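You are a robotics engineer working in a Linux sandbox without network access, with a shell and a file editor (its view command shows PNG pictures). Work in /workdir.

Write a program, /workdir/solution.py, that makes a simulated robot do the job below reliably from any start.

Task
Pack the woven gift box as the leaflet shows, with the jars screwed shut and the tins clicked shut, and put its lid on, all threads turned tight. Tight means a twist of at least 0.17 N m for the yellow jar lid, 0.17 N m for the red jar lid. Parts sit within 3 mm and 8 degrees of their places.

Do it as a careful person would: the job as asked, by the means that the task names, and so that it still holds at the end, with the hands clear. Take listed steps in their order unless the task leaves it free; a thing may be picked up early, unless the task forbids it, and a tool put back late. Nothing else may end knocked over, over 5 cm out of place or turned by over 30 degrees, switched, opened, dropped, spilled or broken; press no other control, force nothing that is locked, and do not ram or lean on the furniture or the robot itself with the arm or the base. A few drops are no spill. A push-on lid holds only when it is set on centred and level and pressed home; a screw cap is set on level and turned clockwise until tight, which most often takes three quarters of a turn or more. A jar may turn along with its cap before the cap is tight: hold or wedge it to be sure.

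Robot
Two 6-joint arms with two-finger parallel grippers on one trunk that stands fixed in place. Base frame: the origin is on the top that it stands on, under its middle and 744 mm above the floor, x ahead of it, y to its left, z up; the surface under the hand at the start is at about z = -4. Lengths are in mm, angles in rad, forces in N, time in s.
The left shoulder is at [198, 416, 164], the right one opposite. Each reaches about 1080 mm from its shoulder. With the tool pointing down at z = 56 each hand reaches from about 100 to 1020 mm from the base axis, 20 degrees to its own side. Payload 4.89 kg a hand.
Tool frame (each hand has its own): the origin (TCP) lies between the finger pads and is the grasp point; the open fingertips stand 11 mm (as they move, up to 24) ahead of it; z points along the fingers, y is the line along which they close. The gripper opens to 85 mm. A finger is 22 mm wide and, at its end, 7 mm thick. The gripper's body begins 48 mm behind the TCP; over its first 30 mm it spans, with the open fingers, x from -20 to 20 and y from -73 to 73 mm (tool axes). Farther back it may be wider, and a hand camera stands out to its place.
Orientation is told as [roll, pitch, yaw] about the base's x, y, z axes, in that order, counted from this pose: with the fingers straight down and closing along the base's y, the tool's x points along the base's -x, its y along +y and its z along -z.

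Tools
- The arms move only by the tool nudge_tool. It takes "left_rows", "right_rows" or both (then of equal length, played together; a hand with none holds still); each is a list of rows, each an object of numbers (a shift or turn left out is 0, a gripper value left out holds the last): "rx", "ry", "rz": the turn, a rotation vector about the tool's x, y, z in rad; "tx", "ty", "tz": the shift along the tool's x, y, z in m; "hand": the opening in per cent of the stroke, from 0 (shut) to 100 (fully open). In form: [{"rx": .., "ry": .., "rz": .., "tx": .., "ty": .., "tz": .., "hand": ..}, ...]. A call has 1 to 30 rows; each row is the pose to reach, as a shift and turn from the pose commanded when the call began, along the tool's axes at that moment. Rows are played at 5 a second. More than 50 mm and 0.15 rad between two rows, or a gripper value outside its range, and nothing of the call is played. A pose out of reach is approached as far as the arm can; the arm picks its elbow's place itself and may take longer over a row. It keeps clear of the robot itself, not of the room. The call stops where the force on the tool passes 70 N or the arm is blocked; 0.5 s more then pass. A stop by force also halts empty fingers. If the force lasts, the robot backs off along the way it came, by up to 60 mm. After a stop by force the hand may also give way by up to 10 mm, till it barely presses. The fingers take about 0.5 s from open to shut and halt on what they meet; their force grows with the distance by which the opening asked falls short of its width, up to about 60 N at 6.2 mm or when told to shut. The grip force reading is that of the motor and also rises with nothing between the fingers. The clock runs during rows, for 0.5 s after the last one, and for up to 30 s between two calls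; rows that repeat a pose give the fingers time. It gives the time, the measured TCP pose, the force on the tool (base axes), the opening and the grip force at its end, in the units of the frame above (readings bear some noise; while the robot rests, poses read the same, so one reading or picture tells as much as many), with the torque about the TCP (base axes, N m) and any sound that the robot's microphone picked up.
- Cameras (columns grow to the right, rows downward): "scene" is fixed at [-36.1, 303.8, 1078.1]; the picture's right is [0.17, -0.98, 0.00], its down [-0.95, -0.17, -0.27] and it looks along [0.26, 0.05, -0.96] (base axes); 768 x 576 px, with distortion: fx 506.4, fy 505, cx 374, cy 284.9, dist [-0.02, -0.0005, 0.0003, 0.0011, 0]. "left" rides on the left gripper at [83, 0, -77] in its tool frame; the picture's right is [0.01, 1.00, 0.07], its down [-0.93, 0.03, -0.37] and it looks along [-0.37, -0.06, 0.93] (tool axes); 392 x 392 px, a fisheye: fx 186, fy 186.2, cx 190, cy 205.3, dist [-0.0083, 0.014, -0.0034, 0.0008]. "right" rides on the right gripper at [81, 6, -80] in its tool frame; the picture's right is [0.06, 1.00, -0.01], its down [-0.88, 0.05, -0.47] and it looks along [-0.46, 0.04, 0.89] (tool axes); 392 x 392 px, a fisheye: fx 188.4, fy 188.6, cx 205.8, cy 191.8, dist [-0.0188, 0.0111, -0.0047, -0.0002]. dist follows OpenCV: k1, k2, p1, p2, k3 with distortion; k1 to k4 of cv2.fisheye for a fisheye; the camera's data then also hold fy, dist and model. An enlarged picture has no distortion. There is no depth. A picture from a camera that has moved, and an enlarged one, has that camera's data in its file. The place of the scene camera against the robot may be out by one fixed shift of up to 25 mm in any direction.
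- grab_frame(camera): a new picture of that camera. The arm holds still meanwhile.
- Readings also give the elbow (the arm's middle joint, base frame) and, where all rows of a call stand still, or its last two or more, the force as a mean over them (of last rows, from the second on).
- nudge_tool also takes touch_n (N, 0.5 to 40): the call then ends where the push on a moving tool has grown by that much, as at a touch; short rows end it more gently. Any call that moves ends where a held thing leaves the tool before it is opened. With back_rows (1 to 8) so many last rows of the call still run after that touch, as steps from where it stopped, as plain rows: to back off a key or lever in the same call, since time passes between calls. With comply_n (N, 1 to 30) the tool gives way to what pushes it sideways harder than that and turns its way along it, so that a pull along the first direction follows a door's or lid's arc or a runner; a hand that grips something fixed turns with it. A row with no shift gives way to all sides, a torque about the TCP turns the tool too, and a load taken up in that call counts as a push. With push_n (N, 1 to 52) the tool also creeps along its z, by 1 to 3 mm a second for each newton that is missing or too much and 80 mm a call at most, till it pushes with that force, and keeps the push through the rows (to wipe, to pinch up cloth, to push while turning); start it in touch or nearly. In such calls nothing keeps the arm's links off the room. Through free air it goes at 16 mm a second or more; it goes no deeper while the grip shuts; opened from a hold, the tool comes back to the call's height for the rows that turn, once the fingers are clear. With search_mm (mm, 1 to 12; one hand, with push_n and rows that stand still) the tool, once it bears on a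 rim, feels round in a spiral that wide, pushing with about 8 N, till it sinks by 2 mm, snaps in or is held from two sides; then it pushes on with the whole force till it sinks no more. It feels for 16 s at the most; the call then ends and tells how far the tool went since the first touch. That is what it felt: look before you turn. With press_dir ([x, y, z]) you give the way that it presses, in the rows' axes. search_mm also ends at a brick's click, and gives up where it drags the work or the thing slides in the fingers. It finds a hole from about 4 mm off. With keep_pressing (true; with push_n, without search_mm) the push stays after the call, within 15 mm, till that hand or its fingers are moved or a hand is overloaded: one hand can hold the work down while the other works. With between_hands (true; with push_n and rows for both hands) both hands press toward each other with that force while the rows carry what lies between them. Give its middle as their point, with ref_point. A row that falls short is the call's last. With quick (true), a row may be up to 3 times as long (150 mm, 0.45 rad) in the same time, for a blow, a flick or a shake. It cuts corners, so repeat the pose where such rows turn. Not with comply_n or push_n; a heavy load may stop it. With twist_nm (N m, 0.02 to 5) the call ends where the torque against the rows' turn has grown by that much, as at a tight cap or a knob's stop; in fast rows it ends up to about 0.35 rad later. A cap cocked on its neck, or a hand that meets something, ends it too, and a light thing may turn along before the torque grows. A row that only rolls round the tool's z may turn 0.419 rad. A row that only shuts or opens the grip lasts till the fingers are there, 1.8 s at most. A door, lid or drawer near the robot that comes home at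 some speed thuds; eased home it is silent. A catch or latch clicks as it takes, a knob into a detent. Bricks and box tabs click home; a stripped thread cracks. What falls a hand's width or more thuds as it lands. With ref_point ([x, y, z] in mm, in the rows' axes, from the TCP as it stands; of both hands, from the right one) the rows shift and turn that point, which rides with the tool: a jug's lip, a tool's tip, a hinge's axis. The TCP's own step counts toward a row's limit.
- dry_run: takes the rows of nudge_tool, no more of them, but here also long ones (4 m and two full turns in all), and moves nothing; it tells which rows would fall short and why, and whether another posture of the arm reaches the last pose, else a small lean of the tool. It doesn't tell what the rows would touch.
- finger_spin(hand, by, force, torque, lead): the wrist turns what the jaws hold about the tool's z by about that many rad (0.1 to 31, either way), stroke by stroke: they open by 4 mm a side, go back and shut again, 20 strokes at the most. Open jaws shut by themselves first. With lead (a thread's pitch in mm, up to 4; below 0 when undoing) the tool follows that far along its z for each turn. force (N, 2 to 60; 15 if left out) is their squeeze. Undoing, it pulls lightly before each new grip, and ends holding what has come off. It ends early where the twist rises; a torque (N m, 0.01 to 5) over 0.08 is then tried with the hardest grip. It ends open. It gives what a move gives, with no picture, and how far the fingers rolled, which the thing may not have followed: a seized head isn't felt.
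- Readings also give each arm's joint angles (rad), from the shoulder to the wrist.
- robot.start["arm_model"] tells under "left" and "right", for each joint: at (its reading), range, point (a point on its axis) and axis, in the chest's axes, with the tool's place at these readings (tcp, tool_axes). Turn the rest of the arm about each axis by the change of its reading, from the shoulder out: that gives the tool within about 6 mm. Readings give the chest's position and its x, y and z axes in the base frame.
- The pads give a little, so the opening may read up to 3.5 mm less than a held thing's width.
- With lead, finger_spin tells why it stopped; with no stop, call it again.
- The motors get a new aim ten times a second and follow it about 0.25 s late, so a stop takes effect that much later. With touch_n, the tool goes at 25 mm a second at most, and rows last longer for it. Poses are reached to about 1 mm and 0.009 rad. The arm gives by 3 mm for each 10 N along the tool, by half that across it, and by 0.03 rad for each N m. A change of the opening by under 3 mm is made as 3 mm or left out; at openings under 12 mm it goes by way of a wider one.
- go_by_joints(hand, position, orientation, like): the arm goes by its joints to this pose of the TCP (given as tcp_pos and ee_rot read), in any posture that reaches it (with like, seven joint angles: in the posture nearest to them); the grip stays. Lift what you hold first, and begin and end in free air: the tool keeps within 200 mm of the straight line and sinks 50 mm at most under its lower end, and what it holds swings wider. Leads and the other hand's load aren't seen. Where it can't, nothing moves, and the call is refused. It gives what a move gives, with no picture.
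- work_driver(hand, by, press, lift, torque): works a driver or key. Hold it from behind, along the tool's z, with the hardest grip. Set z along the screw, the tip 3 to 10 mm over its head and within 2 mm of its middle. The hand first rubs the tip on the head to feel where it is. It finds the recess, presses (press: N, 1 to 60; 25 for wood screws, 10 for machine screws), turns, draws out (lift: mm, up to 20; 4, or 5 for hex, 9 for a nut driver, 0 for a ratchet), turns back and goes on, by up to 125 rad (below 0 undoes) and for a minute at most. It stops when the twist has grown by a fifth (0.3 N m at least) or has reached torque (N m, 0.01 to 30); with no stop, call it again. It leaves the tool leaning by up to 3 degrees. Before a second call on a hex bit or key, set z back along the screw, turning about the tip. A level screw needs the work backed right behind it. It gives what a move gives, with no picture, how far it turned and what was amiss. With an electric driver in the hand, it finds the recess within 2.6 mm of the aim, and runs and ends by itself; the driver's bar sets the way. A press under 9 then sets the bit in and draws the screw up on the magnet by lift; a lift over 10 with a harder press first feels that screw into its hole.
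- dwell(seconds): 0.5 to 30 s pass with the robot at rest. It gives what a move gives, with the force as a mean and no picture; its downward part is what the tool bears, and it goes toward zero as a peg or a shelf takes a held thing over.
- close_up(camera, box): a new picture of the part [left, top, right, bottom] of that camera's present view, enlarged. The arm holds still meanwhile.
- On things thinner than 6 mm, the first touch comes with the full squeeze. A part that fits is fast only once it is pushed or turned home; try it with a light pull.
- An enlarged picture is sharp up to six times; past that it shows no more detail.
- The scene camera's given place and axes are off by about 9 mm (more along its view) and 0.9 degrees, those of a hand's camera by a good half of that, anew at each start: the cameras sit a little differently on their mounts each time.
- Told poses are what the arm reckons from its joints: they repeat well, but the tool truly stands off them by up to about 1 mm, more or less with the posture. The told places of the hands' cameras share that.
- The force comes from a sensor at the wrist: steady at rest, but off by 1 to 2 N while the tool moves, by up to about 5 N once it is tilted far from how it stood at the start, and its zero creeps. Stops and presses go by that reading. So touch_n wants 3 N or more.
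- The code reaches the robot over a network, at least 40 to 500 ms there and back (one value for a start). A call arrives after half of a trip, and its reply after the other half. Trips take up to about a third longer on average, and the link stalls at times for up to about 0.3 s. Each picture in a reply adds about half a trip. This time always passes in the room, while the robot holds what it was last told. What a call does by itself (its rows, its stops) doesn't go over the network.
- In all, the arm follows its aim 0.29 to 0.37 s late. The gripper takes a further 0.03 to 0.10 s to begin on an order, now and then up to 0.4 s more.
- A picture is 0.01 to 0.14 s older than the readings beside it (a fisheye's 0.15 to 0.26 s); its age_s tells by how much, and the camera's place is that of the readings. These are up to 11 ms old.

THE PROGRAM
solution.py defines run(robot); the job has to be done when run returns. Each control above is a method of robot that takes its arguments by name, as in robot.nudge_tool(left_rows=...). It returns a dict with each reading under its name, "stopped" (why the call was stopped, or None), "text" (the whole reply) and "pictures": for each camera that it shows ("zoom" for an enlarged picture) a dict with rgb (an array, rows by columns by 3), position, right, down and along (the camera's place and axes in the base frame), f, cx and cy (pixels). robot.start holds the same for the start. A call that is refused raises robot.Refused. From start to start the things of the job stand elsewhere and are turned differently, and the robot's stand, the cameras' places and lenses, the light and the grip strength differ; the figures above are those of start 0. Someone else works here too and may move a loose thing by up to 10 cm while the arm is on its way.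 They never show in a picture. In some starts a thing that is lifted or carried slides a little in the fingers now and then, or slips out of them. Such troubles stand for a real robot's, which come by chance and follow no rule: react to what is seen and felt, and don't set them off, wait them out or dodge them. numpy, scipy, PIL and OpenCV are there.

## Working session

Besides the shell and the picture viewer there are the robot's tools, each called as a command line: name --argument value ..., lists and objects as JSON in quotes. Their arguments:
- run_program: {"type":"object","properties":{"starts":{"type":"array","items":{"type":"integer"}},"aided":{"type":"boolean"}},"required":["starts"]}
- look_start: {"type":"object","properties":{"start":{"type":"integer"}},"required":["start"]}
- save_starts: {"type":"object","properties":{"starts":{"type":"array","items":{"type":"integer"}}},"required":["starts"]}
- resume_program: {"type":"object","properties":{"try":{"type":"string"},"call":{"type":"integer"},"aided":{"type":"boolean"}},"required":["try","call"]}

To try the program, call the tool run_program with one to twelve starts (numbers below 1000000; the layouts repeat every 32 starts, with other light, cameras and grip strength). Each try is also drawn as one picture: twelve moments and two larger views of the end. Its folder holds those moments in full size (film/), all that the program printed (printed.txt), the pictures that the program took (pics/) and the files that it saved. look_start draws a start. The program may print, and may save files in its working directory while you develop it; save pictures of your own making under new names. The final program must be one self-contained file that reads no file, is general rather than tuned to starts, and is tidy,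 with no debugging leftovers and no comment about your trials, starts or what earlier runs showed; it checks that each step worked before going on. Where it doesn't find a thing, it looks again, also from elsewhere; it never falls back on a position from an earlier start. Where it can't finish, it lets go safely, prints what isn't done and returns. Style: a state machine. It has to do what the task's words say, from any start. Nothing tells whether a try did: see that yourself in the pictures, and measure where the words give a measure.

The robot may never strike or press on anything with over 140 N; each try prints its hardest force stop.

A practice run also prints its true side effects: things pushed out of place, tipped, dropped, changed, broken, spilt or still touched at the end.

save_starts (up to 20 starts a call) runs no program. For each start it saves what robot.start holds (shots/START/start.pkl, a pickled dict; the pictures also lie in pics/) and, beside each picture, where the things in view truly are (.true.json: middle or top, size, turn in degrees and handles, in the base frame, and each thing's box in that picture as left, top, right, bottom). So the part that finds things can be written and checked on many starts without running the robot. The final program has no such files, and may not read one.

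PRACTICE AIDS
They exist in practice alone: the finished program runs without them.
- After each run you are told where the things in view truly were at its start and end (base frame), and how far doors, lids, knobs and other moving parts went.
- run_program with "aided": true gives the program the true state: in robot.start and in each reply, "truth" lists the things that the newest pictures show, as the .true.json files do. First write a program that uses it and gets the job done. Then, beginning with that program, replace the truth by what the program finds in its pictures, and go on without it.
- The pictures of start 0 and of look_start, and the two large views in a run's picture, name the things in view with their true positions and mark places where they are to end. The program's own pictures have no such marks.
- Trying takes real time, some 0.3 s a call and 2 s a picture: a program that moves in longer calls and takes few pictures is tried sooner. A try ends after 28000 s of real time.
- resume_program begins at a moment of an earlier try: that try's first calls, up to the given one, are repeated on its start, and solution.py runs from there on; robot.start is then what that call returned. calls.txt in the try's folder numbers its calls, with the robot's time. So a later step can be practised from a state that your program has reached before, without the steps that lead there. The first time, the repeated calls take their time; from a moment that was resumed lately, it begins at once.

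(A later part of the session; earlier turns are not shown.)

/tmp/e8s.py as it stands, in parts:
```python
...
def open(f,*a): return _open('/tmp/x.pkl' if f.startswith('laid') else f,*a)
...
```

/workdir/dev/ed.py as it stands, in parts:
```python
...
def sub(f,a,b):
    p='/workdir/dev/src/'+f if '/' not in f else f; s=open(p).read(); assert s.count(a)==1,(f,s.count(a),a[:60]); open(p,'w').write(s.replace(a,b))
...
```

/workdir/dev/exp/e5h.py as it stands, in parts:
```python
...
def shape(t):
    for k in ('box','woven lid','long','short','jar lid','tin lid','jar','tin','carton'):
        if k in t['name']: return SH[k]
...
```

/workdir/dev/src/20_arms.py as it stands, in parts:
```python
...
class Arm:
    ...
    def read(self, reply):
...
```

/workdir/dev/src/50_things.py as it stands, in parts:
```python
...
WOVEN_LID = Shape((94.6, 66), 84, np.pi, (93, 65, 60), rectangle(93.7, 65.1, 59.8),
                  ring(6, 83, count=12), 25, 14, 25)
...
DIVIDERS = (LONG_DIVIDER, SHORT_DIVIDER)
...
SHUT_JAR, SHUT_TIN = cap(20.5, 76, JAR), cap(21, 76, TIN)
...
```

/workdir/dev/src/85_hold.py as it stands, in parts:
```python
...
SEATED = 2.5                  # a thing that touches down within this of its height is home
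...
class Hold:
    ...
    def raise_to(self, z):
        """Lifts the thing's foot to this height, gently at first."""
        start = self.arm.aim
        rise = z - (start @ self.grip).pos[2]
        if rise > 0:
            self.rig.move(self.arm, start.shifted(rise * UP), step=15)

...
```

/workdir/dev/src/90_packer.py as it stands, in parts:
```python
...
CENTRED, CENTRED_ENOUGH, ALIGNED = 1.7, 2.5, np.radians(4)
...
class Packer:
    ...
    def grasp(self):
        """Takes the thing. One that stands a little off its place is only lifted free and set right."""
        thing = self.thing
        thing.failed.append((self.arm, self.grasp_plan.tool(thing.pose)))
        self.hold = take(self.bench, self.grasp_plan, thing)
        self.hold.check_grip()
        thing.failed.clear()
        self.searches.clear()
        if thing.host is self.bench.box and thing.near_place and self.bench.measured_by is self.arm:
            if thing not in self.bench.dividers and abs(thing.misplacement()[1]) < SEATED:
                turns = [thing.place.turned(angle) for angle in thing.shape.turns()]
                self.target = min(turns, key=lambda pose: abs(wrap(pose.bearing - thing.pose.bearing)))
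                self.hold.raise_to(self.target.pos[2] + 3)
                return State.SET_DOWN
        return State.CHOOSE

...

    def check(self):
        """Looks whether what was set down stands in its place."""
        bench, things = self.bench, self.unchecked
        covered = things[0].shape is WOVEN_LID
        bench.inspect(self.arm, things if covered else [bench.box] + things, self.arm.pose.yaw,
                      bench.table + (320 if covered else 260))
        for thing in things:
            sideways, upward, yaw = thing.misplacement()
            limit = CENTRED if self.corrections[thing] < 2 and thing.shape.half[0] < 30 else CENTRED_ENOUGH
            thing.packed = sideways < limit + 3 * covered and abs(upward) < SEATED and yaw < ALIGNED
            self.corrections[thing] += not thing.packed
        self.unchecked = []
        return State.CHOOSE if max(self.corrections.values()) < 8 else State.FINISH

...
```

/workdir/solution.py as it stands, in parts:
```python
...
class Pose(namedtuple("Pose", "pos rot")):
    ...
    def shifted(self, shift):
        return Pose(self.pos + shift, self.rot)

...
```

```bash
cd /workdir && python3 - <<'E'
exec(open('dev/ed.py').read())
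sub('90_packer','self.hold.raise_to(self.target.pos[2] + 3)','self.hold.raise_to(self.target.pos[2] + 2)')
sub('90_packer','''            limit = CENTRED if self.corrections[thing] < 2 and thing.shape.half[0] < 30 else CENTRED_ENOUGH
            thing.packed = sideways < limit + 3 * covered and abs(upward) < SEATED and yaw < ALIGNED
''','''            thing.packed = sideways < self.tolerance(thing) and abs(upward) < SEATED and yaw < ALIGNED
''')
sub('90_packer','''    def check(self):
''','''    def tolerance(self, thing):
        """How far off its place a thing may seem to be; least for those that later steps may shift."""
        if thing.shape is WOVEN_LID:
            return LID_CENTRED
        if thing.shape in DIVIDERS or self.corrections[thing] > 1:
            return CENTRED_ENOUGH
        return CENTRED + 0.4 * (thing.shape in (SHUT_JAR, SHUT_TIN))

    def check(self):
''')
E
cat dev/ed.py; grep -n "half\[0\] < 30\|CENTRED" dev/src/*.py; grep -h "=> .*woven" runs/03[12]_*/log.txt | head -30; grep -n "^SHORT\|^LONG\|DIVIDERS =" dev/src/50_things.py
```

```text
import re,sys
def sub(f,a,b):
    p='/workdir/dev/src/'+f if '/' not in f else f; s=open(p).read(); assert s.count(a)==1,(f,s.count(a),a[:60]); open(p,'w').write(s.replace(a,b))
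def fn(f,name,new,n=None):
    "replace a whole def (with decorators kept)"
    p='/workdir/dev/src/'+f if '/' not in f else f; L=open(p).read().split('\n'); I=[i for i,l in enumerate(L) if re.match(r'\s*def %s\('%name,l)]; assert len(I)==1 or n is not None,(name,I); i=I[n or 0]
    ind=len(L[i])-len(L[i].lstrip()); j=i+1
    while j<len(L) and (not L[j].strip() or len(L[j])-len(L[j].lstrip())>ind): j+=1
    k=j
    while not L[j-1].strip(): j-=1
    if new.strip(): L[i:j]=new.strip('\n').split('\n')
    else: L[i:k]=[]
    open(p,'w').write('\n'.join(L))
dev/src/70_bench.py:118:        elif thing.shape.half[0] < 30:
dev/src/90_packer.py:44:CENTRED, CENTRED_ENOUGH, ALIGNED = 1.7, 2.5, np.radians(4)
dev/src/90_packer.py:266:            limit = CENTRED if self.corrections[thing] < 2 and thing.shape.half[0] < 30 else CENTRED_ENOUGH
   => [('woven lid', [0.53, -0.76, 0.01], True)]
   => [('woven lid', [0.78, -1.48, 0.0], True)]
   => [('woven lid', [0.64, -0.56, 0.0], True)]
   => [('woven lid', [1.76, -1.51, 0.0], True)]
   => [('woven lid', [0.43, -1.48, 0.0], True)]
   => [('woven lid', [0.5, -1.02, 0.0], True)]
   => [('woven lid', [0.46, -0.18, 0.0], True)]
   => [('woven lid', [1.06, 0.27, 0.01], True)]
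   => [('woven lid', [0.1, -1.37, 0.0], True)]
   => [('woven lid', [0.07, -0.21, 0.0], True)]
   => [('woven lid', [0.19, -0.47, 0.0], True)]
   => [('woven lid', [1.06, -1.2, 0.01], True)]
   => [('woven lid', [0.39, -0.79, 0.01], True)]
   => [('woven lid', [0.22, -1.97, 0.0], True)]
   => [('woven lid', [0.46, -0.29, 0.01], True)]
   => [('woven lid', [0.24, -1.0, 0.0], True)]
   => [('woven lid', [0.37, -0.71, 0.01], True)]
   => [('woven lid', [1.16, -0.22, 0.01], True)]
   => [('woven lid', [0.48, -0.07, 0.01], True)]
   => [('woven lid', [1.14, -0.93, 0.0], True)]
   => [('woven lid', [0.21, -0.18, 0.0], True)]
   => [('woven lid', [0.27, -0.91, 0.0], True)]
   => [('woven lid', [0.71, -0.72, 0.0], True)]
104:LONG_DIVIDER, SHORT_DIVIDER = divider(83, (0, 14, -14)), divider(54.5, (24, 35, 16))
105:DIVIDERS = (LONG_DIVIDER, SHORT_DIVIDER)Traceback (most recent call last):
  File "<stdin>", line 2, in <module>
  File "<string>", line 3, in sub
FileNotFoundError: [Errno 2] No such file or directory: '/workdir/dev/src/90_packer'
```

```bash
cd /workdir && python3 - <<'E'
exec(open('dev/ed.py').read())
f='90_packer.py'
sub(f,'self.hold.raise_to(self.target.pos[2] + 3)','self.hold.raise_to(self.target.pos[2] + 2)')
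sub(f,'''            limit = CENTRED if self.corrections[thing] < 2 and thing.shape.half[0] < 30 else CENTRED_ENOUGH
            thing.packed = sideways < limit + 3 * covered and abs(upward) < SEATED and yaw < ALIGNED
''','''            thing.packed = sideways < self.tolerance(thing) and abs(upward) < SEATED and yaw < ALIGNED
''')
sub(f,'''    def check(self):
''','''    def tolerance(self, thing):
        """How far off its place a thing may seem to be.

        A seated woven lid is centred by the box, which it hides and may have shifted.
        """
        if thing.shape is WOVEN_LID:
            return 2 * CENTRED_ENOUGH
        if thing.shape in DIVIDERS or self.corrections[thing] > 1:
            return CENTRED_ENOUGH
        return CENTRED + 0.4 * (thing.shape in (SHUT_JAR, SHUT_TIN))

    def check(self):
''')
E
dev/build.sh && python3 dev/lint.py && time python3 dev/sim.py 'range(0,32,4)' 0.12; wc solution.py
```

```text
2502 solution.py
never read: []
long: Counter({100: 47, 105: 32, 110: 10, 115: 5})
no doc: ['__init__', 'read', 'poses', '__init__', 'misses', 'blocks', '__init__', '__init__', '__init__', '__init__', 'run']
4 OK 967 cpu 17 | 0 OK 1042 cpu 21 {'moved red jar': 1, 'lean red jar': 2, 'aside red jar': 1, 'moved green tin': 1, 'refused': 1, 'lean blue tin': 1, 'aside blue tin': 1}  {'GRASP: the fingers met something at the blue tin': 1} 
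8 OK 1226 cpu 38 | 12 OK 1396 cpu 35 | 16 OK 1005 cpu 21 | 20 OK 1314 cpu 40 | 24 OK 1042 cpu 22 | 28 OK 1145 cpu 33 {'slip long divider tips 0': 1, 'moved red jar': 1, 'slip green tin tips 1': 1, 'lean green tin': 2, 'aside green tin': 2, 'slip blue tin tips 1': 1, 'lean blue tin': 1, 'aside blue tin': 1, 'refused': 2, 'moved blue lid': 1}  {'CARRY: the right arm fell short of [335. 417. 117.] (the rows fell sho': 1} 
  2502  13890 120472 solution.py
real	2m10.595s
user	3m45.007s
sys	0m1.174s
```

```bash
cd /workdir && cat dev/src/10_head.py dev/src/20_arms.py
```

```text
"""Packs the woven gift box as its leaflet shows.

The state machine is Packer, at the end of this file. It surveys the table with the hands' cameras
and reads the leaflet. Then each part in turn is grasped, carried, set in its place, fastened if it is
a lid, and checked. A step that does not work out raises a Setback, which leads through RECOVER back
to CHOOSE, or to FINISH when there have been too many.

Lengths are in mm, angles in rad, forces in N, all in the base frame unless said otherwise.
"""
import itertools
from collections import Counter, namedtuple
from contextlib import suppress
from dataclasses import dataclass, field, replace
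from enum import Enum, auto
from functools import cached_property, partial

import cv2
import numpy as np
from scipy import ndimage
from scipy.optimize import least_squares, linear_sum_assignment
from scipy.sparse import coo_matrix
from scipy.sparse.csgraph import connected_components
from scipy.spatial import ConvexHull
from scipy.spatial.transform import Rotation


class Setback(Exception):
    """A step did not work out; it may be tried again."""


class Blocked(Setback):
    """An arm did not get to where it was sent."""


class Slipped(Setback):
    """The held thing has left the fingers."""


class Missing(Setback):
    """A thing is not where it was last seen."""

    def __init__(self, thing, sign="is not where it was last seen"):
        super().__init__(f"the {thing.name} {sign}")
        self.thing = thing


SETBACKS = (Setback, ValueError, IndexError)      # a picture that shows too little can fail a fit


# ---------------------------------------------------------------- geometry

UP = np.array([0.0, 0.0, 1.0])
FINGERS_DOWN = np.diag([-1.0, 1.0, -1.0])


def norm(v):
    return np.linalg.norm(v, axis=-1)


def unit(v):
    return v / (norm(v)[..., None] + 1e-12)


def wrap(angle, period=2 * np.pi):
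    return (angle + period / 2) % period - period / 2


def heading(yaw):
    return np.stack([np.cos(yaw), np.sin(yaw), np.zeros_like(yaw)], -1)


def turn(rotvec):
    return Rotation.from_rotvec(rotvec).as_matrix()


def turn_vector(matrix):
    return Rotation.from_matrix(matrix).as_rotvec()


def at_height(point, z):
    return np.array([point[0], point[1], z], float)


class Pose(namedtuple("Pose", "pos rot")):
    """A place and three axes."""

    @staticmethod
    def down(pos, yaw, lean=0.0):
        """The tool pointing down, its fingertips swung ahead by lean."""
        return Pose(np.array(pos, float), turn(UP * yaw) @ turn([0, -lean, 0]) @ FINGERS_DOWN)

    @staticmethod
    def upright(pos, yaw=0.0):
        return Pose(np.array(pos, float), turn(UP * yaw))

    @staticmethod
    def tipped(pos, yaw, tips):
        """A thing that has been tipped over toward yaw so many times."""
        return Pose(np.array(pos, float), turn(UP * yaw) @ turn([0, tips * np.pi / 2, 0]))

    def __matmul__(self, inner):
        return Pose(self.to_base(inner.pos), self.rot @ inner.rot)

    def inverse(self):
        return Pose(-self.pos @ self.rot, self.rot.T)

    def shifted(self, shift):
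        return Pose(self.pos + shift, self.rot)

    def at_height(self, z):
        return Pose(at_height(self.pos, z), self.rot)

    def turned(self, yaw):
        return Pose(self.pos, turn(UP * yaw) @ self.rot)

    def to_base(self, points):
        return self.pos + np.asarray(points) @ self.rot.T

    def to_local(self, points):
        return (np.asarray(points) - self.pos) @ self.rot

    def ahead(self, distance):
        return self.shifted(distance * self.rot[:, 2])

    def apart(self, other):
        """The distance to another pose, with a turn counted as at the rim of the gripper."""
        return norm(self.pos - other.pos) + 50 * norm(turn_vector(self.rot.T @ other.rot))

    @property
    def tips(self):
        """0 for a thing that stands, 1 for one on its side, 2 for one upside down."""
        return 1 - round(self.rot[2, 2])

    def at_rest(self):
        """The nearest pose in which a thing rests on level ground."""
        ahead = self.rot @ turn([0, -self.tips * np.pi / 2, 0])[:, 0]
        return Pose.tipped(self.pos, np.arctan2(ahead[1], ahead[0]), self.tips)

    @property
    def lean(self):
        """The angle between the z axis and the vertical."""
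        return np.arccos(min(abs(self.rot[2, 2]), 1.0))

    @property
    def bearing(self):
        """Where the x axis points, seen from above."""
        return np.arctan2(self.rot[1, 0], self.rot[0, 0])

    def split(self):
        """The tool's orientation as a yaw followed by a lean about a level axis."""
        z, w = Rotation.from_matrix(self.rot @ FINGERS_DOWN).as_quat()[2:]
        yaw = wrap(2 * np.arctan2(z, w))
        return yaw, turn_vector(turn(-UP * yaw) @ self.rot @ FINGERS_DOWN)

    @property
    def yaw(self):
        return self.split()[0]


# ---------------------------------------------------------------- the arms' shape

SHOULDER_HEIGHT, UPPER_ARM, FOREARM = 164.0, 425.0, 392.0
WRIST_ASIDE, WRIST_AHEAD, TOOL_LENGTH = 134.0, 100.0, 242.0
JOINT_LOW = np.array([-2.92, -1.60, 0.22, -1.10, 0.25, -3.00])
JOINT_HIGH = np.array([2.92, 1.90, 2.82, 4.70, 2.90, 3.00])
LEAST_REACH = 80.0            # of the wrist; nearer to its foot the arm may flip over backward
STROKE = 85.0
WRIST_GIVE = 3.0e-4           # rad for each N that the tool pushes down
NO_LOAD = np.zeros((0, 4))
LINK_RADII = np.array([66.0, 66.0, 50.0, 64.0, 44.0, 44.0, 44.0, 43.0])
LINK_BALLS = (4, 5, 11, 4, 12, 6, 5, 7)
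TRUNK = (np.array([[0, 0, 0], [50, 0, 96], [-3, 0, 100]], float),
         np.array([[0, 0, 20], [-85, 0, 90], [-230, 0, 1000]], float),
         np.array([54.0, 34.0, 26.0]))


def tip_ahead(opening):
    """How far the fingertips stand ahead of the TCP at this opening."""
    return np.sqrt(57.0 ** 2 - (opening / 2 - 6) ** 2) - 33.0


def wrist_reach(joints):
    """How far the wrist stands ahead of the shoulder."""
    shoulder, elbow, wrist = (joints[..., i] for i in (1, 2, 3))
    return (UPPER_ARM * np.sin(shoulder) + FOREARM * np.sin(shoulder + elbow)
            + WRIST_AHEAD * np.cos(shoulder + elbow - wrist))


def hand_balls(opening):
    """Balls (x, y, z, radius in the tool frame) that cover the gripper and its camera."""
    tip, half = tip_ahead(opening), opening / 2
    finger = [(x, half + 3.5, tip - back, 4.5) for x in (-7, 0, 7) for back in (4, 14, 28)]
    finger += [(x, half + 8, tip - back, 6.5) for x in (-3, 3) for back in (12, 22, 32)]
    finger += [(0, half + 11, tip - 50, 14), (0, half + 22, tip - 54, 14),
               (0, 33 + 0.6 * half, tip - 76, 17), (0, 46 + 0.3 * half, tip - 96, 17),
               (0, 12, -68, 22), (-43, 7, -93, 18), (-43, 7, -113, 18)]
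    balls = np.array(finger, float)
    return np.vstack([balls, balls * [1, -1, 1, 1], [(80, 0, -98, 27), (52, 0, -118, 14)]])


def capsule_gaps(balls, starts, ends, radii):
    """The gap between each ball and each capsule; leading axes broadcast."""
    axis = (ends - starts)[..., None, :, :]
    rel = balls[..., :, None, :3] - starts[..., None, :, :]
    along = np.clip((rel * axis).sum(-1) / (axis * axis).sum(-1), 0, 1)
    return norm(rel - along[..., None] * axis) - radii - balls[..., :, None, 3]


@dataclass
class Block:
    """An obstacle: a box with these half sizes, or an upright cylinder."""
    pose: Pose
    half: np.ndarray
    round: bool = False

    @staticmethod
    def standing(centre, yaw, half_x, half_y, top, round=False):
        pose = Pose(at_height(centre, top - 500), turn(UP * yaw))
        return Block(pose, np.array([half_x, half_y, 500.0]), round)

    def gaps(self, balls):
        local = np.abs(self.pose.to_local(balls[..., :3]))
        if self.round:
            out = np.stack([norm(local[..., :2]), local[..., 2]], -1) - self.half[1:]
        else:
            out = local - self.half
        return norm(np.maximum(out, 0)) + np.minimum(out.max(-1), 0) - balls[..., 3]


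class Arm:
    """One arm: its last readings, the pose it was told to hold, and its kinematics."""

    def __init__(self, side, start):
        self.side = side
        self.mirror = 1.0 if side == "right" else -1.0
        self.base = np.array([60.0, -420.0 * self.mirror, 0.0])
        self.read(start)
        self.aim = self.pose
        self.aim_samples = [1, 1]
        self.load = NO_LOAD
        self.barred = []          # poses that it has failed to get to

    def read(self, reply):
        side = self.side
        rot = Rotation.from_euler("xyz", reply[side + "_ee_rot"]).as_matrix() @ FINGERS_DOWN
        self.pose = Pose(np.array(reply[side + "_tcp_pos"], float), rot)
        self.joints = np.delete(reply[side + "_joint angles"], 2)
        self.opening = reply[side + "_grip_width"]
        self.squeeze = reply[side + "_gripper_force"]
        self.force = np.array(reply.get(side + "_mean force", reply[side + "_contact_force"]))
        self.torque = np.array(reply[side + "_ft_torque"])

    def solve(self, pos, rot):
        """The joint angles, elbow up, for poses; nan where they are out of reach."""
        flip = np.array([1.0, self.mirror, 1.0])
        tool_x, tool_z = rot[..., 0] * flip, rot[..., 2] * flip
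        wrist = (pos - self.base) * flip - TOOL_LENGTH * tool_z - SHOULDER_HEIGHT * UP
        with np.errstate(invalid="ignore"):
            swing = (np.arctan2(wrist[..., 1], wrist[..., 0])
                     - np.arcsin(WRIST_ASIDE / norm(wrist[..., :2])))
            ahead, aside = heading(swing), heading(swing + np.pi / 2)
            bend = np.arccos((tool_z * aside).sum(-1))
            pitch = np.arctan2(-(tool_z * ahead).sum(-1), -tool_z[..., 2])
            out = (wrist * ahead).sum(-1) - WRIST_AHEAD * np.cos(pitch)
            rise = wrist[..., 2] + WRIST_AHEAD * np.sin(pitch)
            elbow = np.arccos((out ** 2 + rise ** 2 - UPPER_ARM ** 2 - FOREARM ** 2)
                              / (2 * UPPER_ARM * FOREARM))
        shoulder = np.arctan2(out, rise) - np.arctan2(FOREARM * np.sin(elbow),
                                                      UPPER_ARM + FOREARM * np.cos(elbow))
        back = np.sin(pitch)[..., None] * UP - np.cos(pitch)[..., None] * ahead
        roll = np.arctan2((tool_x * np.cross(tool_z, back)).sum(-1), (tool_x * back).sum(-1))
        joints = np.stack([wrap(swing), shoulder, elbow, shoulder + elbow - pitch, bend, roll], -1)
        within = ((joints >= JOINT_LOW) & (joints <= JOINT_HIGH)).all(-1) & (wrist_reach(joints) > LEAST_REACH)
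        return np.where(within[..., None], joints, np.nan)

    @property
    def in_posture(self):
        """Whether the arm stands as solve has it: elbow up, the wrist ahead and not flipped."""
        beyond = self.joints - np.clip(self.joints, JOINT_LOW, JOINT_HIGH)
        return wrist_reach(self.joints) > 0 and np.abs(beyond).max() < 0.15

    def links(self, joints):
        """The ends of the capsules that cover the arm, from its foot to the gripper's body."""
        swing, shoulder, elbow, wrist, bend = (joints[..., i, None] for i in range(5))
        ahead = heading(self.mirror * swing[..., 0])
        aside = heading(self.mirror * (swing[..., 0] + np.pi / 2))

        def tipped(angle):
            return np.sin(angle) * ahead + np.cos(angle) * UP

        pitch = shoulder + elbow - wrist
        outward = tipped(pitch + np.pi / 2)
        tool_z = np.cos(bend) * aside - np.sin(bend) * tipped(pitch)
        foot = np.broadcast_to(self.base, ahead.shape)
        top = foot + SHOULDER_HEIGHT * UP
        knee = top + UPPER_ARM * tipped(shoulder)
        first = knee + FOREARM * tipped(shoulder + elbow)
        second = first + WRIST_ASIDE * aside
        third = second + WRIST_AHEAD * outward
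        starts = [foot, top, top + 138 * aside, knee + 152 * aside, knee + 7 * aside,
                  first - 12 * aside, second - 18 * outward, third - 18 * tool_z]
        ends = [top + 10 * UP, top + 152 * aside, knee + 138 * aside, knee + 7 * aside,
                first + 7 * aside, second, third, third + 125 * tool_z]
        return np.stack(starts, -2), np.stack(ends, -2)

    def link_balls(self, joints, first=0):
        """Balls that cover the links from the given one outward."""
        starts, ends = self.links(joints)
        link = np.repeat(np.arange(len(LINK_BALLS)), LINK_BALLS)
        share = np.concatenate([np.linspace(0, 1, n) for n in LINK_BALLS])[link >= first, None]
        link = link[link >= first]
        centres = starts[..., link, :] * (1 - share) + ends[..., link, :] * share
        radii = np.broadcast_to(LINK_RADII[link, None], centres.shape[:-1] + (1,))
        return np.concatenate([centres, radii], -1)

    def polar(self, pose):
        """A pose as the arm's swing, its reach, the height and the tool's yaw against the arm."""
        rel = (pose.pos - self.base) * [1, self.mirror, 1]
        reach = np.sqrt(max(rel[0] ** 2 + rel[1] ** 2 - WRIST_ASIDE ** 2, 1.0))
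        swing = wrap(np.arctan2(rel[1], rel[0]) - np.arctan2(WRIST_ASIDE, reach))
        return np.array([swing, reach, rel[2], wrap(pose.yaw - self.mirror * swing)])

    def polar_point(self, swing, reach, height):
        rel = np.asarray(reach)[..., None] * heading(swing) + WRIST_ASIDE * heading(swing + np.pi / 2)
        return self.base + rel * [1, self.mirror, 1] + np.asarray(height)[..., None] * UP


def placed_balls(balls, pos, rot):
    """Balls of the tool frame in the base frame, for one pose or many."""
    centres = pos[..., None, :] + np.einsum("...ij,mj->...mi", rot, balls[:, :3])
    return np.concatenate([centres, np.broadcast_to(balls[:, 3:], centres.shape[:-1] + (1,))], -1)


def stacked(poses):
    return np.array([p.pos for p in poses]), np.array([p.rot for p in poses])


def eased(steps):
    """Shares of a way that start and end slowly, none longer than 1 / steps."""
    count = int(np.ceil(steps)) + (2 if steps > 0.4 else 1)
    lengths = np.minimum(1.0, 0.5 * np.minimum(np.arange(1, count + 1), np.arange(count, 0, -1)))
    return np.cumsum(lengths) / lengths.sum()


def straight(start, goal, step=44.0):
    """Poses along the straight way to goal."""
    shift, spin = goal.pos - start.pos, turn_vector(goal.rot @ start.rot.T)
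    return [Pose(start.pos + share * shift, turn(share * spin) @ start.rot)
            for share in eased(max(norm(shift) / step, norm(spin) / 0.13))]


def swept(arm, start, goal, summit, bulge=0.0):
    """Poses along a way that swings round the arm's foot, at least this high and further out by bulge."""
    a, b = arm.polar(start), arm.polar(goal)
    for polar, pose in ((a, start), (b, goal)):
        roll = np.nan_to_num(arm.solve(*pose)[5], nan=-arm.mirror * polar[3])
        polar[3] = wrap(polar[3] + arm.mirror * roll) - arm.mirror * roll
    leans = start.split()[1], goal.split()[1]
    misses = start.pos - arm.polar_point(*a[:3]), goal.pos - arm.polar_point(*b[:3])

    def poses(share):
        s = share[:, None]
        swing, reach, height, yaw = (a + s * (b - a)).T
        arch = np.sin(np.pi * share)
< truncated lines 365-420 >
...ts = arm.solve(pos, rot)
        reached = ~np.isnan(joints[:, 0])
        blocks = self.obstacles(ignore)
        gaps = np.full((len(poses), 3 + len(blocks)), -np.inf)
        if not reached.any():
            return gaps
        joints = joints[reached]
        tool = np.vstack([hand_balls(arm.opening if opening is None else opening),
                          arm.load if load is None else load])
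        hand = placed_balls(tool, pos[reached], rot[reached])
        balls = np.concatenate([hand, arm.link_balls(joints, 2)], 1)
        starts, ends = arm.links(joints)
        wrist = np.concatenate([hand, arm.link_balls(joints, 5)], 1)
        found = [capsule_gaps(balls, *TRUNK).min((1, 2)),
                 capsule_gaps(wrist, starts[:, :3], ends[:, :3], LINK_RADII[:3]).min((1, 2)) - 8,
                 capsule_gaps(hand, starts[:, 4:5], ends[:, 4:5], LINK_RADII[4:5]).min((1, 2)) - 8]
        gaps[reached] = np.stack(found + [block.gaps(balls).min(1) for block in blocks], 1)
        return gaps

    def own_gaps(self, arm, poses, **how):
        return self.each_gap(arm, poses, **how).min(1)

    def strain(self, arm, poses, least=0.0, **how):
        """How cramped each pose is: near 0 with room all round, inf where it cannot be taken."""
        gaps = self.each_gap(arm, poses, **how)
        gaps[:, :3] = (gaps[:, :3] - 6) / 2
        free = (gaps[:, :3].min(1) > 0) & (gaps[:, 3:].min(1) > least)
        pos, rot = stacked(poses)
        joints = arm.solve(pos, rot)
        spare = np.nan_to_num(np.minimum(joints - JOINT_LOW, JOINT_HIGH - joints))
        wrist = np.concatenate([placed_balls(hand_balls(0.0), pos, rot), arm.link_balls(joints, 5)], 1)
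        to_other = (norm((wrist[..., :3] - self.other(arm).base)[..., :2]) - wrist[..., 3]).min(1)
        strain = (np.exp(-np.maximum(gaps, -20) / 6).sum(1) + np.exp(-spare / 0.1).sum(1)
                  + np.exp((150 - to_other) / 35) + np.exp((LEAST_REACH - wrist_reach(joints)) / 15))
        for barred in arm.barred:
            strain += (np.exp(-norm(pos - barred.pos) / 60)
                       + [3 * np.exp(-barred.apart(pose) / 40) for pose in poses])
        return np.where(free, strain, np.inf)

    def can_make_way(self, arm, poses):
        """Whether the other arm can wait somewhere while this one takes these poses."""
        return any(self.mutual_gaps(arm, poses, park).min() > CLOSEST + 4
                   for park in [None] + self.parks(self.other(arm)))

    def mutual_gaps(self, arm, poses, other_pose=None):
        """For each pose the gap to the other arm, as it stands or at the given pose."""
        other = self.other(arm)
        other_joints = other.joints if other_pose is None else other.solve(*other_pose)
        other_hand = placed_balls(np.vstack([hand_balls(other.opening), other.load]),
                                  *(other_pose or other.pose))
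        pos, rot = stacked(poses)
        balls = np.concatenate([placed_balls(np.vstack([hand_balls(arm.opening), arm.load]), pos, rot),
                                arm.link_balls(arm.solve(pos, rot), 1)], 1)
        links = capsule_gaps(balls, *other.links(other_joints), LINK_RADII).min((1, 2))
        hands = norm(balls[..., None, :3] - other_hand[:, :3]) - balls[..., None, 3] - other_hand[:, 3]
        return np.nan_to_num(np.minimum(links, hands.min((1, 2))) - 8, nan=-np.inf)

    def gaps(self, arm, poses, other_pose=None, **how):
        return np.minimum(self.own_gaps(arm, poses, **how), self.mutual_gaps(arm, poses, other_pose) - CLOSEST)

    def parks(self, arm):
        """Poses in which an idle arm may wait, the nearest first."""
        here = arm.polar(arm.pose)[0]
        order = sorted(PARKS, key=lambda park: abs(park[0] - here) + park[2] / 200)
        return [Pose.down(arm.polar_point(*park), arm.mirror * park[0]) for park in order]

    def plan(self, arm, goal, height, other_pose=None):
        """A way to goal that swings over at this height or more; None if there is none."""
        start = arm.aim
        ends = self.gaps(arm, [start, goal], other_pose)
        if ends[1] < -25:
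            return None
        best, room = (-np.inf, None), min(15.0 + 5 * len(arm.barred), 35)
        for rise, bulge in itertools.product((0, 30, 60, 110, 190), (0, 70, -70, 160)):
            first, last = (end.at_height(max(end.pos[2], min(start.pos[2], goal.pos[2]) + rise))
                           for end in (start, goal))
            way = ((straight(start, first) if first.pos[2] > start.pos[2] else [])
                   + swept(arm, first, last, height, bulge)
                   + (straight(last, goal) if last.pos[2] > goal.pos[2] else []))
            places, gaps = stacked(way)[0][:, :2], self.gaps(arm, way, other_pose)
            wanted = np.minimum.reduce([np.full(len(way), room)] + [
                max(gap, -300) - 3 + 0.05 * norm(places - end.pos[:2]) for gap, end in zip(ends, (start, goal))])
            spare = (gaps - wanted).min()
            if spare >= 0:
                return way
            if spare > best[0] and (gaps > np.minimum(wanted, 2)).all():
                best = (spare, way)
        return best[1]

    def plan_both(self, arm, goal, height, then):
        """A way for the other arm to make room, which may be empty, and then one to goal; or None."""
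        other = self.other(arm)
        options = [(min(self.mutual_gaps(arm, [goal, *then], park).min(), ROOMY), park)
                   for park in [None] + self.parks(other)]
        for gap, park in sorted(options, key=lambda option: -np.round(option[0] / 5)):
            if gap < CLOSEST or park and self.mutual_gaps(arm, [arm.aim], park)[0] < CLOSEST:
                continue
            way = self.plan(arm, goal, height, park)
            aside = self.plan(other, park, CRUISE) if way and park else []
            if way and aside is not None:
                return aside, way
        return None

    # -- motion

    def follow(self, arm, poses, opening=None, rest=0, **options):
        """Plays poses as rows. Returns why that was stopped, or None."""
        poses = list(poses) + [poses[-1]] * rest
        while poses:
            part, poses, start = poses[:30], poses[30:], arm.aim
            rows = []
            for pose in part:
                values = np.r_[start.to_local(pose.pos) / 1000, turn_vector(start.rot.T @ pose.rot)]
                rows.append(dict(zip(("tx", "ty", "tz", "rx", "ry", "rz"), values.tolist())))
                if opening is not None:
                    rows[-1]["hand"] = float(np.clip(100 * opening / STROKE, 0, 100))
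            stopped = self.call("nudge_tool", **{arm.side + "_rows": rows}, **options)["stopped"]
            if stopped:
                self.forget_aim(arm)
                if "left the tool" not in stopped:
                    return stopped
                if len(arm.load):
                    raise Slipped("it slipped out of the fingers")
                poses = part[np.argmin([pose.apart(arm.aim) for pose in part]):] + poses
            elif "push_n" in options:
                crept = part[-1].to_local(arm.pose.pos - 0.4 * arm.force)[2]
                arm.aim = part[-1].ahead(crept)
            else:
                self.update_aim(arm, start, part[-1])
                if norm(arm.pose.pos - part[-1].pos) > 8:
                    return "the rows fell short"
        return None

    @staticmethod
    def forget_aim(arm):
        """Takes the commanded pose anew from the readings and from how the arm gives."""
        give = arm.pose.rot @ ((arm.force @ arm.pose.rot) * [0.15, 0.15, 0.3])
        arm.aim = arm.pose.shifted(-give if norm(arm.force) > 3 else 0.0)
        arm.aim_samples = [1, 1]

    @staticmethod
    def update_aim(arm, start, goal):
        """Readings scatter round the commanded pose, so their running mean tells it best."""
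        shift, spin = norm(goal.pos - start.pos), norm(turn_vector(start.rot.T @ goal.rot))
        misses = [arm.pose.pos - goal.pos, turn_vector(arm.pose.rot @ goal.rot.T)]
        if shift > 120:
            arm.aim_samples[0] = min(arm.aim_samples[0], 2)
        for i, (moved, scatter) in enumerate(((shift > 1.5, 1.3), (spin > 0.02, 0.014))):
            if norm(arm.force) > 6:
                misses[i] = np.zeros(3)
            elif np.abs(misses[i]).max() > scatter:
                arm.aim_samples[i] = 1
            elif moved:
                arm.aim_samples[i] = min(arm.aim_samples[i] + 1, 12)
                misses[i] /= arm.aim_samples[i]
            else:
                misses[i] = np.zeros(3)
        arm.aim = Pose(goal.pos + misses[0], turn(misses[1]) @ goal.rot)

    def arrive(self, arm, way, **how):
        """Follows a way through free air and checks that its end was reached."""
        stopped = self.follow(arm, way, **how)
        miss = turn_vector(arm.pose.rot @ way[-1].rot.T)
        if stopped or norm(arm.pose.pos - way[-1].pos) > 6 or norm(miss) > 0.04:
            arm.barred.append(way[-1])
            raise Blocked(f"the {arm.side} arm fell short of {np.round(way[-1].pos)} ({stopped})")

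    def move(self, arm, goal, step=44.0, **how):
        self.arrive(arm, straight(arm.aim, goal, step), **how)

    def travel(self, arm, goal, height, then=(), **how):
        """Goes to goal over the things on the table, with room for the poses that are to follow."""
        other = self.other(arm)
        if np.isnan(arm.solve(*goal)[0]):
            raise Blocked(f"the {arm.side} arm does not reach {np.round(goal.pos)}")
        ways = self.plan_both(arm, goal, height, then)
        for remedy, moved in ((self.edge_away, arm), (self.edge_away, other), (self.withdraw, arm)):
            if not ways:
                remedy(moved)
                ways = self.plan_both(arm, goal, min(height, goal.pos[2]), then)
        if not ways:
            arm.barred.append(goal)
            raise Blocked(f"the {arm.side} arm has no free way to {np.round(goal.pos)}")
        try:
            if ways[0]:
                self.arrive(other, ways[0])
            self.arrive(arm, ways[1], **how)
        except Blocked:
            for moved in (other, arm):
                with suppress(Blocked):
                    self.edge_away(moved)
            raise

    def back_out(self, arm, goal, step):
        """Goes straight to goal; if the arm is in its own way there, gets some room instead."""
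        try:
            self.move(arm, goal, step)
        except Blocked:
            self.edge_away(arm)

    def edge_away(self, arm):
        """Works an arm out of a tight spot, each step the one that gains the most room."""
        steps = [(18 * unit(np.array(shift)), 0.1 * spin)
                 for *shift, spin in itertools.product((0, 1, -1), repeat=4)]
        way = [arm.aim]
        for _ in range(14):
            options = [way[-1].shifted(shift).turned(spin) for shift, spin in steps]
            gaps = self.gaps(arm, options)
            if gaps[0] > ROOMY or gaps.max() < gaps[0] + 1:
                break
            way.append(options[gaps.argmax()])
        self.arrive(arm, way)

    def withdraw(self, arm):
        """Takes an arm back to its own side, so that the other one is free to move."""
        way = next(filter(None, (self.plan(arm, park, arm.aim.pos[2]) for park in self.parks(arm))), None)
        if way:
            self.arrive(arm, way)

    def feel(self, arm, goal, force, step=3.0):
        """Creeps toward goal; True if something was touched on the way."""
        return self.follow(arm, straight(arm.aim, goal, step), touch_n=force) is not None

    def bear(self, arm, line, forces):
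        """Pushes down with each force in turn. That bends the wrist, so it is steered back onto line."""
        ahead = heading(arm.mirror * arm.joints[0])
        for force in forces:
            bend = WRIST_GIVE * (force - arm.force[2])
            bent = Pose(arm.pose.pos + bend * TOOL_LENGTH * ahead,
                        turn(bend * np.cross(ahead, UP)) @ arm.pose.rot)
            miss = bent.inverse() @ line
            goal = arm.aim @ Pose(miss.pos * [1, 1, 0], turn(turn_vector(miss.rot) * [1, 1, 0]))
            stopped = self.follow(arm, straight(arm.aim, goal, 1.0), rest=4, push_n=force)
            if stopped or line.to_local(arm.pose.pos)[2] > 20:
                raise Setback(f"the push did not take ({stopped})")

    def ease_off(self, arm):
        """Takes the load off a tool that pushes, without moving it."""
        self.follow(arm, straight(arm.aim, arm.pose, 4.0), rest=1)

    def wrist_room(self, arm, tool, way, ignore):
        """How far the hand can turn from this pose: 1 counter-clockwise, -1 clockwise."""
        angles = np.arange(0, 6.3, 0.1)
        poses = [tool.turned(way * angle) for angle in angles]
        gaps = self.gaps(arm, poses, load=NO_LOAD, ignore=ignore)
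        return angles[max(np.argmin(gaps > min(gaps[0] - 2, 10)) - 1, 0)]

    def twist(self, arm, forces, limit, angle, pace):
        """Bears down and turns clockwise by up to angle; True if the twist reached limit."""
        count = int(angle / pace) + 1
        self.bear(arm, arm.pose, forces)
        slack = arm.torque[2]
        for part in np.array_split(np.full(count, angle / count), count // 27 + 1):
            rows = [arm.aim @ Pose.upright([0, 0, 0], turned) for turned in np.cumsum(part)]
            stopped = self.follow(arm, rows, rest=2, push_n=forces[-1],
                                  twist_nm=max(limit - (arm.torque[2] - slack), 0.03))
            if stopped and "torque" in stopped:
                return True
            if stopped:
                raise Setback(f"the turn was stopped ({stopped})")
        self.ease_off(arm)
        return False

    def grip(self, arm, opening):
        self.follow(arm, [arm.aim], opening=opening, rest=2)

    def pinch(self, arm, width):
        """Closes on a frail thing from close by, each time a little further, until it is just held."""
        squeeze = 1.1
        while squeeze < 4.5:
            self.grip(arm, width + 3)
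            self.grip(arm, width - squeeze)
            if arm.squeeze > 2.7:
                return
            squeeze += 0.3 if arm.squeeze < 0.7 else 0.07

    def unfold(self, arm):
        """Brings an arm that stands in another posture into the one that is planned with."""
        for park in self.parks(arm):
            if arm.in_posture:
                return
            self.follow(arm, straight(arm.aim, arm.aim.at_height(max(arm.aim.pos[2], CRUISE))))
            orientation = Rotation.from_matrix(park.rot @ FINGERS_DOWN).as_euler("xyz")
            with suppress(Setback):
                self.call("go_by_joints", hand=arm.side, position=park.pos.tolist(),
                          orientation=orientation.tolist(), like=np.insert(arm.solve(*park), 2, 0.0).tolist())
                self.forget_aim(arm)
        raise Setback(f"the {arm.side} arm cannot be brought into its working posture")
```

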